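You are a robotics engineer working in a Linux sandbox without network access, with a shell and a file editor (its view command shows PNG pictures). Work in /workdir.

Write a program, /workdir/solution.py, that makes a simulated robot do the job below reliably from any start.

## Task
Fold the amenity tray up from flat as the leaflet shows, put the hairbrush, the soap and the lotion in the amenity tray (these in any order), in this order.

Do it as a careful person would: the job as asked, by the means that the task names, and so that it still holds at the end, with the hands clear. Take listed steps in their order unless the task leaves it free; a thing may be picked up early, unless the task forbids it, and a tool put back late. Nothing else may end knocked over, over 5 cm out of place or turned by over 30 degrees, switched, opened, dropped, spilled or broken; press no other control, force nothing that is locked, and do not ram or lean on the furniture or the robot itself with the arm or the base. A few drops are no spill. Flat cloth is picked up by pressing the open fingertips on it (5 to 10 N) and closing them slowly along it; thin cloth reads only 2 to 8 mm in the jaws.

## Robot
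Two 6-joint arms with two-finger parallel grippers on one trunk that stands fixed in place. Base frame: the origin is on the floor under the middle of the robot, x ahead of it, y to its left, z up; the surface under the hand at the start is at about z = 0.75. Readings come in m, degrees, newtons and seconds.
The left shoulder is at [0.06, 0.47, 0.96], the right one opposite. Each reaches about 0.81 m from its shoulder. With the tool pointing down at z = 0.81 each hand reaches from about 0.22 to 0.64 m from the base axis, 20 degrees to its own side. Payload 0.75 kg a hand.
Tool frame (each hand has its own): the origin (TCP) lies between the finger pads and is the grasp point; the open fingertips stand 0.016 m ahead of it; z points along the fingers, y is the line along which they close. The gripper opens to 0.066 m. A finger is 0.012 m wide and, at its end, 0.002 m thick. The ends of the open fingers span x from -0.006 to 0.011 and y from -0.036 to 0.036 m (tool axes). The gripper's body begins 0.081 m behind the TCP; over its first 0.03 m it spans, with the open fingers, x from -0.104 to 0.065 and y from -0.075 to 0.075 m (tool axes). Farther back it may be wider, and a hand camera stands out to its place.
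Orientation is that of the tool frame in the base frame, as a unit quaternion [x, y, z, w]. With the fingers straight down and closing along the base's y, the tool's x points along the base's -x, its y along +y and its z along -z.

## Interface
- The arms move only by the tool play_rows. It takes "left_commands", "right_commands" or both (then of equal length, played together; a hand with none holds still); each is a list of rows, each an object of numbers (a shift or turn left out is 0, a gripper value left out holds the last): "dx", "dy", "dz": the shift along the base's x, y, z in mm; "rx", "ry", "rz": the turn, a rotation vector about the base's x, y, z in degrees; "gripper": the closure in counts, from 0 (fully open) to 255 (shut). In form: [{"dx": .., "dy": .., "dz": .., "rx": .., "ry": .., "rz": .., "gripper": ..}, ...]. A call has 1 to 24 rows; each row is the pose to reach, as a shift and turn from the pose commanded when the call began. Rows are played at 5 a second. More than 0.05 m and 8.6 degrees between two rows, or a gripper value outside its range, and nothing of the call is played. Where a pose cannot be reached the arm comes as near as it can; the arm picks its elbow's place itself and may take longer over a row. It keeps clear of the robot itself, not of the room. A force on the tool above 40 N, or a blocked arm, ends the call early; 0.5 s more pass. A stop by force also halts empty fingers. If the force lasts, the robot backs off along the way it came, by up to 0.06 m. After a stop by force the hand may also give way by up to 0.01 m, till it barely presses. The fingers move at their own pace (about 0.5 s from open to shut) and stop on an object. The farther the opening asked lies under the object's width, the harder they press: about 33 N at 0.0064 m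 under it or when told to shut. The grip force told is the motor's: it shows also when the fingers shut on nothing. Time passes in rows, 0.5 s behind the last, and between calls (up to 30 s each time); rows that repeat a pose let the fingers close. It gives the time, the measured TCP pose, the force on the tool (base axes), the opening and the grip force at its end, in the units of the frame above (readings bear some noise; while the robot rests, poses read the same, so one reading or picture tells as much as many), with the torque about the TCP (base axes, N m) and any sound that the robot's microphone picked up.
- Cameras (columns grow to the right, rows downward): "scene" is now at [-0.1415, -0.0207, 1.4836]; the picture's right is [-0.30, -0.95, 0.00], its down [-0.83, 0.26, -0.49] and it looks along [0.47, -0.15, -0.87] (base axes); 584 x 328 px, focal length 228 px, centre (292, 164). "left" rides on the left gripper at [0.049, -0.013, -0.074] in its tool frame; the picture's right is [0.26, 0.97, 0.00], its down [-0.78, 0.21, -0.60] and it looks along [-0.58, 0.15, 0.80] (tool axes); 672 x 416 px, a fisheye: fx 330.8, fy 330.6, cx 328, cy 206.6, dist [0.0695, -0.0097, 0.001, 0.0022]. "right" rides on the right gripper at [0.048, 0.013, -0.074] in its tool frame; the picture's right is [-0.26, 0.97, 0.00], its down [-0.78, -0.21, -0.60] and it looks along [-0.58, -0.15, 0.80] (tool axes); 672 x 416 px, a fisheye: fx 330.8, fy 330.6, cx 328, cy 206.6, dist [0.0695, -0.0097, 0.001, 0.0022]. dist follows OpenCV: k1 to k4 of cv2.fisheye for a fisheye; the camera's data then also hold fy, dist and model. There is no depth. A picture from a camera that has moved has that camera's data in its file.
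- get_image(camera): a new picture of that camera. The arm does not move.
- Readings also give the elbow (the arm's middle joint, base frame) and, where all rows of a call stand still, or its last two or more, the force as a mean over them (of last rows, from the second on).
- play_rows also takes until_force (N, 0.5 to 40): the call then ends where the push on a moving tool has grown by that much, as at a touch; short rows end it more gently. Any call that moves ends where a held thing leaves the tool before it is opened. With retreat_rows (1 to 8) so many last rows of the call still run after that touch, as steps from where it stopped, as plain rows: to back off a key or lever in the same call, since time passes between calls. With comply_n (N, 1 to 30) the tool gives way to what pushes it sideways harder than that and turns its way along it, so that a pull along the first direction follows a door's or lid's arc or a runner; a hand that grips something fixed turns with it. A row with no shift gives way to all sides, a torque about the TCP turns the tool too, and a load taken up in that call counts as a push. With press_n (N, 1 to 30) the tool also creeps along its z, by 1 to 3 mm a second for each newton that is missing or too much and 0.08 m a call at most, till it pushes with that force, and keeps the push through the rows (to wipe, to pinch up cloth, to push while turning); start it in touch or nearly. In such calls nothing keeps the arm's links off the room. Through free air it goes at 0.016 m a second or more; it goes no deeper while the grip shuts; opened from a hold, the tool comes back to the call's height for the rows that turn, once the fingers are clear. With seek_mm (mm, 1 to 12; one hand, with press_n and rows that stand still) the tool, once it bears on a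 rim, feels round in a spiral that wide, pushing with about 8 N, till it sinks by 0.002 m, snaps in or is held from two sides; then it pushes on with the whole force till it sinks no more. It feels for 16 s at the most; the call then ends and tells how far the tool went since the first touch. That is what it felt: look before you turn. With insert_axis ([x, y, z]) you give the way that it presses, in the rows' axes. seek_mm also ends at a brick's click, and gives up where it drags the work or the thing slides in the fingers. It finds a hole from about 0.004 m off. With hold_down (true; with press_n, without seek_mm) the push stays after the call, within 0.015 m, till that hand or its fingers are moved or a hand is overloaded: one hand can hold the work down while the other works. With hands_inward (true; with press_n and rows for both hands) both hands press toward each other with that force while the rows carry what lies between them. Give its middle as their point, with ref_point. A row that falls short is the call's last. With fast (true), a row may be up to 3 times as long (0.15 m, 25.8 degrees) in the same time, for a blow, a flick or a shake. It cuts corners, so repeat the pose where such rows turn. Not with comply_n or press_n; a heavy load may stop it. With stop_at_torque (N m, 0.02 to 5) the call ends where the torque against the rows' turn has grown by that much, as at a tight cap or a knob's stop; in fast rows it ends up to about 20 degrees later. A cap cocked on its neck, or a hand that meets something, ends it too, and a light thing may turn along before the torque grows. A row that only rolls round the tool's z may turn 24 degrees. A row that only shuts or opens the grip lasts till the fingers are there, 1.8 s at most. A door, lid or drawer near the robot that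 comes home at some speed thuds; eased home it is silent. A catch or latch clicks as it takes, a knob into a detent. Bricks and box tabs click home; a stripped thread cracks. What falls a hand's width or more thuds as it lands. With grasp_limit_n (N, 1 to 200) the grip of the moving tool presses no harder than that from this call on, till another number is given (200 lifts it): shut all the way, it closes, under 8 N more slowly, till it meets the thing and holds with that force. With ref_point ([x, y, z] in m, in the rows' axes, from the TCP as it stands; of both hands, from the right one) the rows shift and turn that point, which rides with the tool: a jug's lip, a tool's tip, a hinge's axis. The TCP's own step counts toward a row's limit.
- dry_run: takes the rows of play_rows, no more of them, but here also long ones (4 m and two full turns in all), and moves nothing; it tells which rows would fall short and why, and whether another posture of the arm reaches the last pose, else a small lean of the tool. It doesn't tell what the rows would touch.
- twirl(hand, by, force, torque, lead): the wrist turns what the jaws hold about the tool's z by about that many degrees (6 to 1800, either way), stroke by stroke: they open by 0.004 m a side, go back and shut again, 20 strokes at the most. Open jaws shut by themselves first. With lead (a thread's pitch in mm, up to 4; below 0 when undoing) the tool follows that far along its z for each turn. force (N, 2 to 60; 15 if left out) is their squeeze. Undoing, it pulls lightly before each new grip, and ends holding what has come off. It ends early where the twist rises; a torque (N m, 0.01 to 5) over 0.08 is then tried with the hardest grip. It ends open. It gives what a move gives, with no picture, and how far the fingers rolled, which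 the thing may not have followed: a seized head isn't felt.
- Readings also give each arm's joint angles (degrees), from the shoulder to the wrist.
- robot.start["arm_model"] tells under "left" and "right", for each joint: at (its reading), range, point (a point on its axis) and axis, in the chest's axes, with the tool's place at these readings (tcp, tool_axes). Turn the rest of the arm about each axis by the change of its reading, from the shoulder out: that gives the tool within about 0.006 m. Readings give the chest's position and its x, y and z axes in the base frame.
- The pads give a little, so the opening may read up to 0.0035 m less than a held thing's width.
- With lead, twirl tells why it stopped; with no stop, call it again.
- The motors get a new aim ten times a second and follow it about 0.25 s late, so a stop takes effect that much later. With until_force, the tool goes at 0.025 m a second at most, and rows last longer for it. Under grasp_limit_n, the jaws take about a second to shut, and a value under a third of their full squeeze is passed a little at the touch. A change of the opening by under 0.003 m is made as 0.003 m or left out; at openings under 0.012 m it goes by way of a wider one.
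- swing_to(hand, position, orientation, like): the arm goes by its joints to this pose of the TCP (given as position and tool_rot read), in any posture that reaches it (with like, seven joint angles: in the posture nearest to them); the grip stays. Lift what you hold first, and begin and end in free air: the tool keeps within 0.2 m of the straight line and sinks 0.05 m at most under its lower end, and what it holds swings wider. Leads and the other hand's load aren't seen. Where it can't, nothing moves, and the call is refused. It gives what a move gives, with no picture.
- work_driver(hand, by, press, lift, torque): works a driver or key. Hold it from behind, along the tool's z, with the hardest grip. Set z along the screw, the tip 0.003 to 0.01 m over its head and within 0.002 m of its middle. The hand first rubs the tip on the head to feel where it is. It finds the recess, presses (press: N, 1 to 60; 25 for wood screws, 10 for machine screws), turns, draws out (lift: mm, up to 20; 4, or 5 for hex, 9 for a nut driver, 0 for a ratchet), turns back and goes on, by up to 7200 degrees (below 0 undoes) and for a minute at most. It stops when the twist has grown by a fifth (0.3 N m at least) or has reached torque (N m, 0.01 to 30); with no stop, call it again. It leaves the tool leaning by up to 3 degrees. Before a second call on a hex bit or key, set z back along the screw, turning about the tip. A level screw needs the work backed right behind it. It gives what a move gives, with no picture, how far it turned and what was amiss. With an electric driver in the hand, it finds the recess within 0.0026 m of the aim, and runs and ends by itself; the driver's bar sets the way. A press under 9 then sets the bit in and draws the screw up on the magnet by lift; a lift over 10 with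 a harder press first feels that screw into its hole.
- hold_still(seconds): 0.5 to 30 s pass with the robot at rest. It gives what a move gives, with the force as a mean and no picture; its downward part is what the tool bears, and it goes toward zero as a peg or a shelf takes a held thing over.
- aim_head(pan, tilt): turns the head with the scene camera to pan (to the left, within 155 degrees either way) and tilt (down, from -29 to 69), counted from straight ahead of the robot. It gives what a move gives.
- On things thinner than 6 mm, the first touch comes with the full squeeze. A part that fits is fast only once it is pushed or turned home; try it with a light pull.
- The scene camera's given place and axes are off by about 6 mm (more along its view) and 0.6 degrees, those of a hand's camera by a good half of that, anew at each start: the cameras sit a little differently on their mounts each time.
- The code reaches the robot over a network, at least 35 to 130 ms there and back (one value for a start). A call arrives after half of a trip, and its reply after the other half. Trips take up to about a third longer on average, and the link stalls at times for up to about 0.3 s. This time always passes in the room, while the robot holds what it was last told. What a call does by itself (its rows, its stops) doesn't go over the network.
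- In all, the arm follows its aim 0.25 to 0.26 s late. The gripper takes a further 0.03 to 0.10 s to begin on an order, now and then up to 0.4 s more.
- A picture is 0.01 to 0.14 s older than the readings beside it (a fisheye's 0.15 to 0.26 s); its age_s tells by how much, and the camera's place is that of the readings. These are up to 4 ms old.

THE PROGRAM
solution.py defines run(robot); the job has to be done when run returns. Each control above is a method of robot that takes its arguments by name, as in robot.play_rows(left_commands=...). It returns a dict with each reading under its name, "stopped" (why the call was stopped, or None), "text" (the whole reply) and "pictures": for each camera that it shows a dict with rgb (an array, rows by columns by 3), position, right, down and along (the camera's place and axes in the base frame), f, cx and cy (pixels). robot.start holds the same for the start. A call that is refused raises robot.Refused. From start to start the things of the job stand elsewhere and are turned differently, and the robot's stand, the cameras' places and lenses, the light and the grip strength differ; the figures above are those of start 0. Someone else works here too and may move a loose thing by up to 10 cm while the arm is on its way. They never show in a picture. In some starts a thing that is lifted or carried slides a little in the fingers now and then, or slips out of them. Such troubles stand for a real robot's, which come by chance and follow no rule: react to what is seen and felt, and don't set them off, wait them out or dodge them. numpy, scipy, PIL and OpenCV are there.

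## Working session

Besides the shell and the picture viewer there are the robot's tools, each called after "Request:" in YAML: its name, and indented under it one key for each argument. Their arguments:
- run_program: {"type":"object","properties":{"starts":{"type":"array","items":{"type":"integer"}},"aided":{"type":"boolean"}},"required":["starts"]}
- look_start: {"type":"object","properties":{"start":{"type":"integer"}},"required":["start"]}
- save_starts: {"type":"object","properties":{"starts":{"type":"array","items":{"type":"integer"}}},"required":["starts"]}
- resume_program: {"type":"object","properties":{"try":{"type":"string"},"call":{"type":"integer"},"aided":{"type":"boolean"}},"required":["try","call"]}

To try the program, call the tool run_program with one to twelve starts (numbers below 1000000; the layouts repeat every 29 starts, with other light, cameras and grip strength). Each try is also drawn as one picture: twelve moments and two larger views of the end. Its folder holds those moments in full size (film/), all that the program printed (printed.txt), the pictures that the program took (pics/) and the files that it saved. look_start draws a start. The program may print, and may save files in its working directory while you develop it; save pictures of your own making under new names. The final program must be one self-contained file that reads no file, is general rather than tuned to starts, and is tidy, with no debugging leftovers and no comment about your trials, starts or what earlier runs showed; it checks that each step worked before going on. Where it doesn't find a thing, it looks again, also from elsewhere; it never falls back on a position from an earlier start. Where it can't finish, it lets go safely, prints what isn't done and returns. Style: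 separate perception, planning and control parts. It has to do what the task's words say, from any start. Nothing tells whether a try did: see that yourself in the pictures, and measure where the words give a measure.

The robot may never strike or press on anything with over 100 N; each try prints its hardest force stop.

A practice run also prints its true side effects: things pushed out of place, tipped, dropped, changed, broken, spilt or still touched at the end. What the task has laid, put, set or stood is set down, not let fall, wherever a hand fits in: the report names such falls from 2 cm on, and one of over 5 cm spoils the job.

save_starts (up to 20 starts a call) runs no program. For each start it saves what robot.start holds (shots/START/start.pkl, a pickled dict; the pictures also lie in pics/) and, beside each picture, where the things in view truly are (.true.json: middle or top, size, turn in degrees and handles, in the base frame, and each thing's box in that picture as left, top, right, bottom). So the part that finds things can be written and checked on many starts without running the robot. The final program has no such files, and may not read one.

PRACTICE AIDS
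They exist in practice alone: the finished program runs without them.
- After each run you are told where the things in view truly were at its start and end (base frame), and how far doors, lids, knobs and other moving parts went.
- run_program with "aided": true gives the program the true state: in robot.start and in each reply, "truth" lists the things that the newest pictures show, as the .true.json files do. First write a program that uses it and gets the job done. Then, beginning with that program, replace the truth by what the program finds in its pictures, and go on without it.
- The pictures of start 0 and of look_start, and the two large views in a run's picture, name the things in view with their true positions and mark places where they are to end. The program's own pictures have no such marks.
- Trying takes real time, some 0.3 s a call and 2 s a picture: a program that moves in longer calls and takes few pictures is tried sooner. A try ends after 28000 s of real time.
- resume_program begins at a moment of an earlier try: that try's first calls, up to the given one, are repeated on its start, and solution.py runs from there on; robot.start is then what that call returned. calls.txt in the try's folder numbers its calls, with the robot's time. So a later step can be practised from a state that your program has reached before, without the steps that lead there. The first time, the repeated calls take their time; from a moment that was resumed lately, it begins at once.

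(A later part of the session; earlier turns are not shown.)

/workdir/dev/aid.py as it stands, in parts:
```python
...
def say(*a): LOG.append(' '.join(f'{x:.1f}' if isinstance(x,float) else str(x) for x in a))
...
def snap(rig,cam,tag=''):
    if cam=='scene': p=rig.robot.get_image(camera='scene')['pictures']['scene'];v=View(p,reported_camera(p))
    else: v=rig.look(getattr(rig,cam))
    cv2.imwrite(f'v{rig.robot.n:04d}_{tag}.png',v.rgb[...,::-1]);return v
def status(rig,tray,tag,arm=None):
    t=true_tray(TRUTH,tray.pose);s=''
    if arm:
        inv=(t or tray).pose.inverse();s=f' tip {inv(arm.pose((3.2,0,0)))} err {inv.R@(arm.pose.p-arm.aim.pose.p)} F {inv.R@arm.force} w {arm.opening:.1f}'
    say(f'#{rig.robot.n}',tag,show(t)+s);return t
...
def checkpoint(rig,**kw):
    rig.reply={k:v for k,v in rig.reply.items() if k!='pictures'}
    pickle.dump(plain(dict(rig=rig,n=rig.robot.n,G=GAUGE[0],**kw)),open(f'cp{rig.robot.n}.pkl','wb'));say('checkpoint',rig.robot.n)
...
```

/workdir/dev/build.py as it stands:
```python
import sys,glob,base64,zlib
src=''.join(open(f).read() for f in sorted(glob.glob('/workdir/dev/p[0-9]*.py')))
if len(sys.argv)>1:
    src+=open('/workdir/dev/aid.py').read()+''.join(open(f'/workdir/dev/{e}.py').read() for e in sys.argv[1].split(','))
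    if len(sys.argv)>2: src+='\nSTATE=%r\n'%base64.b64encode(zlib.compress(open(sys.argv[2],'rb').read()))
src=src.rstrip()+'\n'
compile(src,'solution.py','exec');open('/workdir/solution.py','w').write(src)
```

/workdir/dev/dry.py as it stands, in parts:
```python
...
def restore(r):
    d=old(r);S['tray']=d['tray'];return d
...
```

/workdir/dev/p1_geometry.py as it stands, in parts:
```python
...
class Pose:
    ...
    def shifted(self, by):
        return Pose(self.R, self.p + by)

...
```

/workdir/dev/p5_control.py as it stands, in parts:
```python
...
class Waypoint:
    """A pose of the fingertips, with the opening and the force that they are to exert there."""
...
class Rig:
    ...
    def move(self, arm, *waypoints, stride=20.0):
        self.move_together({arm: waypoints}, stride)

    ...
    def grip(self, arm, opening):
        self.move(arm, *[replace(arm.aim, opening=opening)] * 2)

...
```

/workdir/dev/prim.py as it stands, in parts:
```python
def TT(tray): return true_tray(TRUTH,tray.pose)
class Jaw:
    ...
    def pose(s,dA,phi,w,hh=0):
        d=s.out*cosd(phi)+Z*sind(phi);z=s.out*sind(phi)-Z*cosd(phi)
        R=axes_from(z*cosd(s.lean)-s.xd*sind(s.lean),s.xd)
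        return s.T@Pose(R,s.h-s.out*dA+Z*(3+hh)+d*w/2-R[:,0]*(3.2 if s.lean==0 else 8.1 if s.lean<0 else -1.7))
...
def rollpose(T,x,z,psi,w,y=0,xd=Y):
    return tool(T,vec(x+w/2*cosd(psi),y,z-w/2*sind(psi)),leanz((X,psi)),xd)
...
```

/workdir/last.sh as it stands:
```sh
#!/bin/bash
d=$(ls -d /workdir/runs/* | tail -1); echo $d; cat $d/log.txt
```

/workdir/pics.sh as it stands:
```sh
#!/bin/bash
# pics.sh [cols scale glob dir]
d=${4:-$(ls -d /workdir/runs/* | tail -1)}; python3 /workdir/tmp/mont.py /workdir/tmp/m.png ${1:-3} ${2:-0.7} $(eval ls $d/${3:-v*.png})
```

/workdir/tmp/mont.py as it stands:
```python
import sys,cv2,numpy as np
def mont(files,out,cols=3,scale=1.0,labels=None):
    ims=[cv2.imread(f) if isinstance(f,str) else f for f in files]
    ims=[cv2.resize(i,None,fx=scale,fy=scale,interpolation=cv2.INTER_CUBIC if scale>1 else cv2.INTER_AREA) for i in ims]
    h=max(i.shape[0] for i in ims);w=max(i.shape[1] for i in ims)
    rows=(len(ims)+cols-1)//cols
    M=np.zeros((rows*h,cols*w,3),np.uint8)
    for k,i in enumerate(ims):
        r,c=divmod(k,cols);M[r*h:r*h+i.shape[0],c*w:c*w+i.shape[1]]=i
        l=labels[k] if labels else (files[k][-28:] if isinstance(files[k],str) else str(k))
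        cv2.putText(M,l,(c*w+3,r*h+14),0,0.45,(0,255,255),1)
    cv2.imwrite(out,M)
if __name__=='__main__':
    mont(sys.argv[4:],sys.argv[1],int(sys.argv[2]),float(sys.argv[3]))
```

Request:
resume_program:
  try: "031_start22"
  call: 191
  aided: true

```text
start 22: the program ran to its end; ended at 577 s after 68 calls; force stops 0; side effects: amenity is still touched; amenity right side is still touched; amenity right inner is still touched; picture: runs/036_start22/film.png
truly, at the start (base frame, m): amenity tray middle [0.337, 0.013, 0.751], turned 85.0 degrees; hairbrush middle [0.303, -0.313, 0.768], turned -116.0 degrees; amenity tray inside top [0.333, 0.013, 0.753], turned 85.0 degrees; soap middle [0.395, -0.314, 0.769], turned -116.0 degrees; lotion middle [0.355, -0.394, 0.795], turned -116.0 degrees; amenity tray front wall middle [0.42, 0.006, 0.751], turned to -0.0 degrees (shut 90.0, open 0.0); amenity tray back wall middle [0.255, 0.02, 0.751], turned to -0.0 degrees (shut 90.0, open 0.0); amenity tray right outer wall middle [0.347, 0.135, 0.751], turned to 0.0 degrees (shut 90.0, open 0.0); amenity tray left outer wall middle [0.328, -0.109, 0.751], turned to 0.0 degrees (shut 90.0, open 0.0); amenity tray right front ear middle [0.429, 0.127, 0.751], turned to 0.0 degrees (shut 90.0, open 0.0); amenity tray right wall top middle [0.349, 0.162, 0.751], turned to -0.0 degrees (shut 90.0, open 0.0); amenity tray left front ear middle [0.409, -0.114, 0.751], turned to -0.0 degrees (shut 90.0, open 0.0); amenity tray right back ear middle [0.266, 0.14, 0.751], turned to -0.0 degrees (shut 90.0, open 0.0); amenity tray left wall top middle [0.325, -0.136, 0.751], turned to -0.0 degrees (shut 90.0, open 0.0); amenity tray left back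 ear middle [0.246, -0.101, 0.751], turned to 0.0 degrees (shut 90.0, open 0.0); toiletries board middle [0.346, -0.334, 0.754], turned -116.0 degrees
truly, at the end (base frame, m): amenity tray middle [0.383, 0.142, 0.753], turned 90.0 degrees; hairbrush middle [0.303, -0.313, 0.768], turned -116.0 degrees; amenity tray inside top [0.379, 0.142, 0.754], turned 90.0 degrees; soap middle [0.395, -0.314, 0.769], turned -116.0 degrees; lotion middle [0.355, -0.394, 0.795], turned -116.0 degrees; amenity tray right wall top middle [0.384, 0.238, 0.805], turned to 25.1 degrees (shut 90.0, open 0.0); amenity tray right inner wall middle [0.384, 0.228, 0.785], turned to 133.6 degrees (shut 90.0, open 0.0); amenity tray right outer wall middle [0.384, 0.24, 0.778], turned to 90.5 degrees (shut 90.0, open 0.0); amenity tray right front ear middle [0.419, 0.237, 0.779], turned to 89.9 degrees (shut 90.0, open 0.0); amenity tray right back ear middle [0.348, 0.237, 0.778], turned to 89.9 degrees (shut 90.0, open 0.0); amenity tray left outer wall middle [0.382, 0.02, 0.751], turned to 0.6 degrees (shut 90.0, open 0.0); amenity tray back wall middle [0.322, 0.142, 0.777], turned to 85.3 degrees (shut 90.0, open 0.0); amenity tray front wall middle [0.444, 0.142, 0.777], turned to 84.7 degrees (shut 90.0, open 0.0); amenity tray left back ear middle [0.304, 0.029, 0.773], turned to -43.3 degrees (shut 90.0, open 0.0); amenity tray left wall top middle [0.382, -0.008, 0.752], turned to 0.1 degrees (shut 90.0, open 0.0); amenity tray left front ear middle [0.457, 0.025, 0.773], turned to -31.6 degrees (shut 90.0, open 0.0)
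truly, parts that move: amenity tray front wall turns from 90 (shut) to 0 (open) degrees: -0 at the start, -0 to 155.6 on the way, 84.7 at the end; amenity tray back wall turns from 90 (shut) to 0 (open) degrees: -0 at the start, -0 to 162.6 on the way, 85.3 at the end; amenity tray right outer wall turns from 90 (shut) to 0 (open) degrees: 0 at the start, 0 to 90.6 on the way, 90.5 at the end; amenity tray left outer wall turns from 90 (shut) to 0 (open) degrees: 0 at the start, 0 to 0.6 on the way, 0.6 at the end; amenity tray right front ear turns from 90 (shut) to 0 (open) degrees: 0 at the start, -62.4 to 140 on the way, 89.9 at the end; amenity tray right wall top turns from 90 (shut) to 0 (open) degrees: -0 at the start, -0 to 25.1 on the way, 25.1 at the end; amenity tray left front ear turns from 90 (shut) to 0 (open) degrees: -0 at the start, -62.4 to -0 on the way, -31.6 at the end; amenity tray right back ear turns from 90 (shut) to 0 (open) degrees: -0 at the start, -78.8 to 142.6 on the way, 89.9 at the end
```

```bash
cd /workdir; ./last.sh | sed 's/ -(e [^)]*)//'
```

```text
/workdir/runs/036_start22
  th 125 phi 36 w 32.9 ang 135.6 -2.3 A [-40.6   5. ] B [-17.2  21.4] w 28.6 G 0.3 N 24 F [ 9.2 10.7 24.3] [-1.4 -0.7 -0.2] 0
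  th 138 phi 40 w 26.9 ang 144.5 -15.0 A [-45.9   7.1] B [-26.9  21.9] w 24.1 G 10.2 N 30 F [ 9.   9.5 28.9] [ 0.6 -2.1 -0.1] 0
  th 144 phi 42 w 23.8 ang 148.2 -25.4 A [-46.8   8.3] B [-30.5  21.6] w 21.0 G 11.3 N 33 F [ 7.9 10.  31.8] [ 0.6 -2.2 -0.1] 0
  th 150 phi 42 w 20.6 ang 162.5 -76.5 A [-48.9   5.9] B [-37.9  15. ] w 14.3 G 6.1 N 33 F [-0.7 -1.8 25.2] [ 0.6 -2.2 -0.1] 0
  held ang 162.6 -78.8 A [-50.1   5.7] B [-38.7  15.1] w 14.8 G 7.4 N 33 F [-0.6 -0.4 25.3] [ 0.6 -2.2 -0.1] 0
  back ang 97.5 -45.1 A [-39.7  77.3] B [26.4 77.3] w 66.1 G 0.1 N 0 F [ 0.3  0.3 -2.3] [-2.1 -0.5  0.1] 0
  th 125 phi 36 w 30.7 ang 133.5 -1.2 A [-32.8   5.2] B [-12.4  19.9] w 25.2 G 1.1 N 24 F [ 1.7 -0.4 21.2] [ 0.  -0.1  0. ] 0
  th 138 phi 40 w 25.1 ang 140.2 -11.1 A [-29.   6.] B [-14.6  18. ] w 18.8 G 7.0 N 30 F [-0.8 -3.7 21.4] [ 0.  -0.1  0. ] 0
  th 144 phi 42 w 22.2 ang 143.8 -19.7 A [-27.5   5.9] B [-15.5  16.7] w 16.2 G 10.1 N 33 F [-2.2 -8.2 20.9] [-0.   0.3 -0. ] 0
  th 150 phi 42 w 19.3 ang 146.7 -22.7 A [-26.9   6.2] B [-16.3  15.7] w 14.3 G 9.4 N 33 F [-3.1 -8.  22.8] [-0.1  0.3 -0.1] 0
  held ang 155.6 -62.4 A [-28.3   5.5] B [-20.  13.] w 11.2 G 4.3 N 33 F [-1.3 -5.7 23.7] [-2.   0.9  0. ] 0
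  back ang 93.0 -34.6 A [-37.9  78. ] B [28.2 78. ] w 66.1 G 0.1 N 0 F [-0.4  0.9 -2.5] [-11.8   0.6  -0.2] 0
checkpoint 218
#225 held [385.3 139.1 88.9] W 98,93 +(e -45,-35 o 0,nan,28) tip [-43.6   0.    4.2] err [ 2.2 -0.1  1.2] F [-1.5 -0.  15.9] w 0.0
checkpoint 225
#228 pinch [384.9 139.4 89.1] W 86,93 +(e -0,nan o 0,0,28) tip [123.4  58.8  22.7] err [ 0.4 -0.6 -0.8] F [-2.9 -0.8  2.9] w 2.0
#230 ear 150 [384.9 139.5 89.2] W 82,93 +(e 142,nan o 0,0,28) tip [71.8 43.5 24.7] err [ 1.3 -2.1  0.5] F [-2.  -2.1 -1.4] w 3.4
#232 ear 95 [384.6 139.9 88.9] W 85,93 +(e 95,-34 o 0,0,28) tip [92.4 30.9 25.2] err [ 0.6 -0.8  0.3] F [-1.6 -3.  -2.6] w 2.0
#234 done [384.6 139.9 88.9] W 85,93 +(e 85,nan o 0,0,28) tip [92.5 34.6 84.7] err [ 0.7 -0.2 -0.2] F [ 1.1  0.9 -2.4] w 24.9
#237 pinch [384.6 139.9 88.9] W 85,88 +(e 85,0 o 0,0,28) tip [122.9 -61.   24.1] err [-0.1 -0.8  0.7] F [-0.5 -1.4  5.7] w 2.0
#239 ear 150 [384.7 139.7 89.4] W 85,80 +(e 85,140 o 0,0,28) tip [ 73.4 -46.6  26.6] err [ 2.9 -0.   2.4] F [6.8 5.1 6.2] w 3.9
#241 ear 95 [385.1 139.6 89.6] W 85,84 +(e 85,95 o 0,0,28) tip [ 92.7 -34.7  26.3] err [ 0.3 -1.8  1.4] F [-2.4 -2.2 -0.8] w 2.0
#243 done [385.1 139.6 89.6] W 85,84 +(e 85,83 o 0,0,28) tip [ 93.4 -35.8  84.8] err [ 1.   0.2 -0.1] F [ 1.   0.  -2.4] w 24.9
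checkpoint 243
#246 (215, 6, 45, 0) [385.2 139.6 89.6] W 85,84 +(e nan,83 o 0,0,28) tip [216.1   0.1   7. ] err [1.2 0.1 1. ] F [-0.3  1.7  1.9] w 0.0
#247 (190, 6, 45, 0) [385.1 139.6 89.6] W 85,84 +(e 85,83 o 0,0,28) tip [190.8   0.    7. ] err [0.8 0.  1. ] F [ 0.7 -2.3 -2.4] w 0.0
#248 (170, 22, 45, 0) [385.1 139.6 89.6] W 85,84 +(e 85,83 o 0,7,49) tip [174.3  -2.2  22.5] err [ 4.4 -2.2  0.5] F [ 2.7 -2.3 -1.7] w 0.0
#249 (155, 40, 45, 10) [385.1 139.5 89.6] W 85,84 +(e 85,83 o 12,10,55) tip [164.4  -1.8  36.4] err [ 5.8 -1.8 -0. ] F [ 3.6 -2.3 -2.1] w 9.5
#250 (138, 55, 45, 25) [385.2 139.6 89.6] W 85,84 +(e 85,83 o 30,12,61) tip [151.2  -2.   46.7] err [ 4.4 -2.   0.6] F [ 2.6  0.8 -1.9] w 25.2
#251 (120, 66, 42, 36) [385.0 139.6 89.7] W 85,84 +(e 85,83 o 48,12,59) tip [137.3  -2.1  55.1] err [ 3.9 -1.8  1.1] F [ 2.3  0.8 -1. ] w 35.6
#252 (100, 72, 38, 40) [385.0 139.6 89.7] W 85,84 +(e 86,86 o 67,11,57) tip [118.   -1.9  60. ] err [ 2.3 -1.7  0.3] F [ 1.8  0.3 -0.3] w 38.6
#253 (85, 72, 33, 42) [385.1 139.5 89.7] W 85,84 +(e 88,88 o 81,9,52) tip [104.8  -1.6  62.2] err [ 2.1 -1.4  1.7] F [ 2.   0.  -0.4] w 41.4
checkpoint 253
#254 (72, 66, 28, 42) [385.1 139.5 89.7] W 85,84 +(e 90,90 o 90,11,57) tip [92.6 -1.6 57.7] err [ 2.  -1.4  1.6] F [2.8 2.3 3.4] w 41.7
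#255 (63, 56, 25, 41) [385.1 139.5 89.7] W 85,84 +(e 90,90 o 91,19,72) tip [85.1 -2.5 49.1] err [ 3.4 -2.3  1.8] F [2.6 2.  3. ] w 41.4
#256 (63, 42, 15, 38) [385.1 139.5 89.7] W 85,84 +(e 90,90 o 90,18,98) tip [82.5 -2.4 39.6] err [ 1.1 -2.2  2.6] F [1.4 2.9 4.5] w 34.7
checkpoint 256
#257 (69, 32, 8, 31) [385.1 139.5 89.7] W 85,84 +(e 89,89 o 88,14,123) tip [86.5 -3.5 31.7] err [ 2.1 -3.3  1.8] F [1.7 1.3 3. ] w 28.6
  #258 stopped in row 1 (left hand): the held thing left the tool; the commanded pose is now the measured one
#258 (79, 28, 3, 21) [385.0 139.2 89.8] W 85,85 +(e 90,90 o 90,22,135) tip [91.  -3.4 29.6] err [0. 0. 0.] F [2.5 1.2 6.3] w 16.2
#259 (90, 27, 0, 10) [385.0 139.8 89.8 tilt 1] W 85,85 +(e 90,90 o 90,25,134) tip [91.  -2.8 31.2] err [-3.7 -2.4  4.3] F [ 0.7  3.  -1.5] w 15.4
checkpoint 259
```

```bash
cd /workdir
cat > dev/x18.py <<'E'
def experiment(robot):
    d=restore(robot);rig,tray=d['rig'],d['tray'];L,R=rig.left,rig.right
    snap(rig,'left');T=TT(tray).pose
    rig.grip(L,0);status(rig,tray,'shut',L);say(rig.reply['left_grasp_force'])
    for N in(6,12,18,24): rig.move(L,Waypoint(rollpose(T,90,24,0,10),0,-N*Z),stride=5);status(rig,tray,f'push {N}',L)
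    snap(rig,'left');checkpoint(rig,tray=tray)
    rig.move(L,Waypoint(L.pose,0));rig.grip(L,40);status(rig,tray,'open',L);snap(rig,'left');rig.move(L,L.aim.pose.shifted(Z*80));snap(rig,'left');status(rig,tray,'up',L);checkpoint(rig,tray=tray)
E
python3 dev/build.py prim,x18 runs/036_start22/cp259.pkl; python3 dev/dry.py
```

```text
dry ok
```

Request:
resume_program:
  try: "036_start22"
  call: 259
  aided: true

```text
start 22: the program ran to its end; ended at 587 s after 12 calls; force stops 0; side effects: none; picture: runs/037_start22/film.png
truly, at the start (base frame, m): amenity tray middle [0.337, 0.013, 0.751], turned 85.0 degrees; hairbrush middle [0.303, -0.313, 0.768], turned -116.0 degrees; amenity tray inside top [0.333, 0.013, 0.753], turned 85.0 degrees; soap middle [0.395, -0.314, 0.769], turned -116.0 degrees; lotion middle [0.355, -0.394, 0.795], turned -116.0 degrees; amenity tray front wall middle [0.42, 0.006, 0.751], turned to -0.0 degrees (shut 90.0, open 0.0); amenity tray back wall middle [0.255, 0.02, 0.751], turned to -0.0 degrees (shut 90.0, open 0.0); amenity tray right outer wall middle [0.347, 0.135, 0.751], turned to 0.0 degrees (shut 90.0, open 0.0); amenity tray left outer wall middle [0.328, -0.109, 0.751], turned to 0.0 degrees (shut 90.0, open 0.0); amenity tray right front ear middle [0.429, 0.127, 0.751], turned to 0.0 degrees (shut 90.0, open 0.0); amenity tray right wall top middle [0.349, 0.162, 0.751], turned to -0.0 degrees (shut 90.0, open 0.0); amenity tray left front ear middle [0.409, -0.114, 0.751], turned to -0.0 degrees (shut 90.0, open 0.0); amenity tray right back ear middle [0.266, 0.14, 0.751], turned to -0.0 degrees (shut 90.0, open 0.0); amenity tray left wall top middle [0.325, -0.136, 0.751],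 turned to -0.0 degrees (shut 90.0, open 0.0); amenity tray left back ear middle [0.246, -0.101, 0.751], turned to 0.0 degrees (shut 90.0, open 0.0); toiletries board middle [0.346, -0.334, 0.754], turned -116.0 degrees
truly, at the end (base frame, m): amenity tray middle [0.384, 0.145, 0.751], turned 89.0 degrees; hairbrush middle [0.303, -0.313, 0.768], turned -116.0 degrees; amenity tray inside top [0.38, 0.145, 0.753], turned 89.0 degrees; soap middle [0.395, -0.314, 0.769], turned -116.0 degrees; lotion middle [0.355, -0.394, 0.795], turned -116.0 degrees; amenity tray left outer wall middle [0.382, 0.022, 0.752], turned to 0.8 degrees (shut 90.0, open 0.0); amenity tray right inner wall middle [0.386, 0.254, 0.807], turned to 76.1 degrees (shut 90.0, open 0.0); amenity tray back wall middle [0.323, 0.146, 0.776], turned to 85.8 degrees (shut 90.0, open 0.0); amenity tray front wall middle [0.445, 0.144, 0.776], turned to 85.3 degrees (shut 90.0, open 0.0); amenity tray right wall top middle [0.386, 0.274, 0.793], turned to 23.2 degrees (shut 90.0, open 0.0); amenity tray left back ear middle [0.304, 0.033, 0.773], turned to -43.3 degrees (shut 90.0, open 0.0); amenity tray left wall top middle [0.381, -0.005, 0.752], turned to 0.1 degrees (shut 90.0, open 0.0); amenity tray left front ear middle [0.456, 0.027, 0.773], turned to -31.6 degrees (shut 90.0, open 0.0); amenity tray right front ear middle [0.421, 0.242, 0.776], turned to 83.4 degrees (shut 90.0, open 0.0); amenity tray right outer wall middle [0.386, 0.258, 0.771], turned to 52.0 degrees (shut 90.0, open 0.0); amenity tray right back ear middle [0.35, 0.243, 0.776], turned to 85.0 degrees (shut 90.0, open 0.0)
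truly, parts that move: amenity tray front wall turns from 90 (shut) to 0 (open) degrees: -0 at the start, -0 to 155.6 on the way, 85.3 at the end; amenity tray back wall turns from 90 (shut) to 0 (open) degrees: -0 at the start, -0 to 162.6 on the way, 85.8 at the end; amenity tray right outer wall turns from 90 (shut) to 0 (open) degrees: 0 at the start, 0 to 90.6 on the way, 52 at the end; amenity tray left outer wall turns from 90 (shut) to 0 (open) degrees: 0 at the start, 0 to 0.9 on the way, 0.8 at the end; amenity tray right front ear turns from 90 (shut) to 0 (open) degrees: 0 at the start, -62.4 to 140 on the way, 83.4 at the end; amenity tray right wall top turns from 90 (shut) to 0 (open) degrees: -0 at the start, -0 to 51.8 on the way, 23.2 at the end; amenity tray left front ear turns from 90 (shut) to 0 (open) degrees: -0 at the start, -62.4 to -0 on the way, -31.6 at the end; amenity tray right back ear turns from 90 (shut) to 0 (open) degrees: -0 at the start, -78.8 to 142.6 on the way, 85 at the end
```

```bash
cd /workdir; ./last.sh | sed 's/ -(e [^)]*)//'; ./pics.sh 2 0.9
```

```text
/workdir/runs/037_start22
#261 shut [385.0 140.0 89.8 tilt 1] W 85,85 +(e 90,90 o 90,27,133) tip [90.9 -3.1 31.5] err [-3.6 -2.7  4.6] F [ 1.5  2.1 -1.2] w 15.1
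13.3
#262 push 6 [384.2 140.2 89.9] W 86,85 +(e 90,90 o 91,32,131) tip [92.2 -3.4 29.4] err [-2.6 -2.5  5.4] F [0.9 0.6 5.5] w 13.7
#263 push 12 [384.2 140.1 89.9] W 86,85 +(e 90,90 o 91,36,130) tip [92.7 -3.4 29. ] err [-2.2 -2.5  5. ] F [ 0.4 -1.3 12.7] w 12.6
#264 push 18 [384.2 140.2 89.9] W 86,85 +(e 90,90 o 91,41,128) tip [93.  -3.5 28.1] err [-1.8 -2.6  4.1] F [ 0.7 -0.9 12. ] w 11.5
#265 push 24 [384.2 140.1 89.9] W 86,85 +(e 90,90 o 91,47,126) tip [94.1 -3.5 27.4] err [-0.8 -2.6  3.4] F [ 0.6 -1.5 15.4] w 10.4
checkpoint 266
#268 open [385.5 143.3 89.5] W 86,85 +(e 88,88 o 82,30,104) tip [89.1 -4.3 34.4] err [-1.8 -2.8  7. ] F [-0.3 -1.2 -0.4] w 40.3
#271 up [385.5 142.7 89.3] W 86,85 +(e 85,83 o 52,23,76) tip [ 88.7  -5.5 112.7] err [-2.7 -4.3  5.4] F [ 0.1  1.6 -1.8] w 40.3
checkpoint 271
```

View /workdir/tmp/m.png

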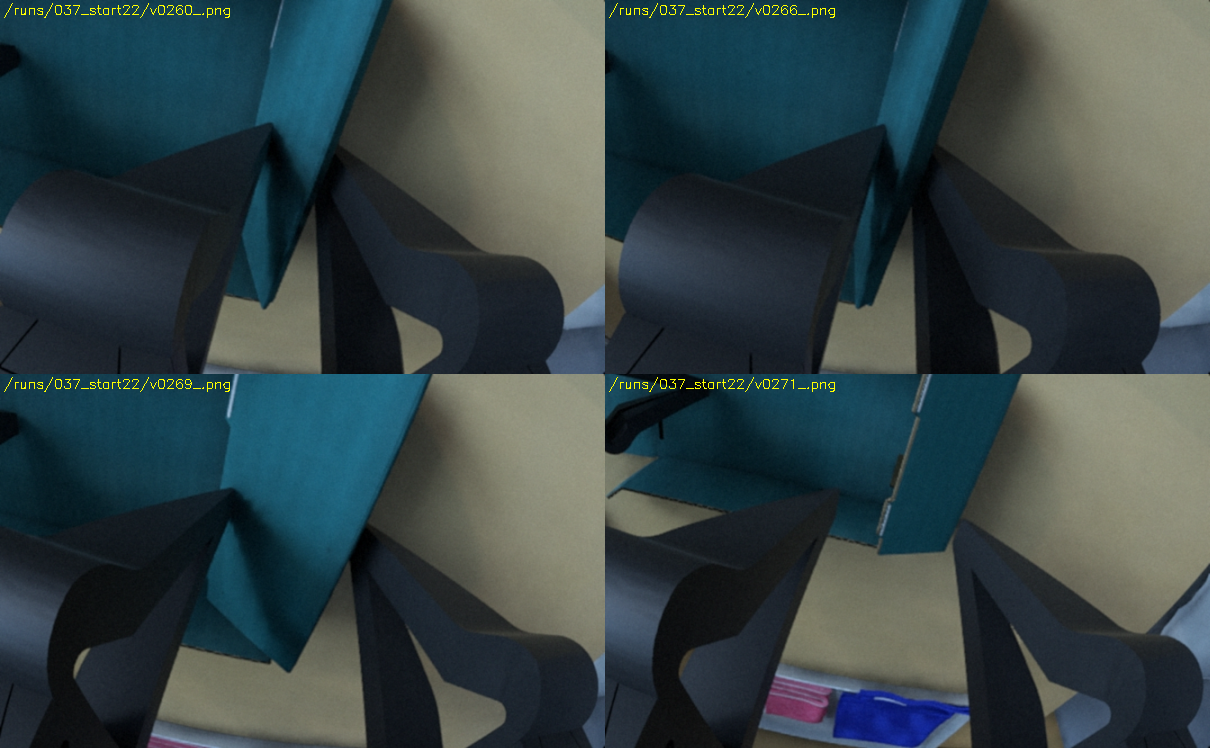

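```bash
cd /workdir; ls dev; wc -l dev/*.py; ls runs | tail -5
```

```text
aid.py
base0.py
build.py
cal0.py
dry.py
p1_geometry.py
p2_tray.py
p3_perception.py
p5_control.py
prim.py
x1.py
x10.py
x11.py
x12.py
x13.py
x14.py
x15.py
x16.py
x17.py
x18.py
x2.py
x3.py
x4.py
x5.py
x6.py
x7.py
x8.py
x9.py
  101 dev/aid.py
    9 dev/base0.py
    7 dev/build.py
   57 dev/cal0.py
   27 dev/dry.py
  232 dev/p1_geometry.py
  104 dev/p2_tray.py
  222 dev/p3_perception.py
  148 dev/p5_control.py
  151 dev/prim.py
   10 dev/x1.py
    7 dev/x10.py
   14 dev/x11.py
   15 dev/x12.py
   12 dev/x13.py
    8 dev/x14.py
    7 dev/x15.py
   21 dev/x16.py
   16 dev/x17.py
    7 dev/x18.py
   21 dev/x2.py
   14 dev/x3.py
   15 dev/x4.py
   18 dev/x5.py
   26 dev/x6.py
   27 dev/x7.py
   25 dev/x8.py
   10 dev/x9.py
 1331 total
033_start22
034_start22
035_start22
036_start22
037_start22
```

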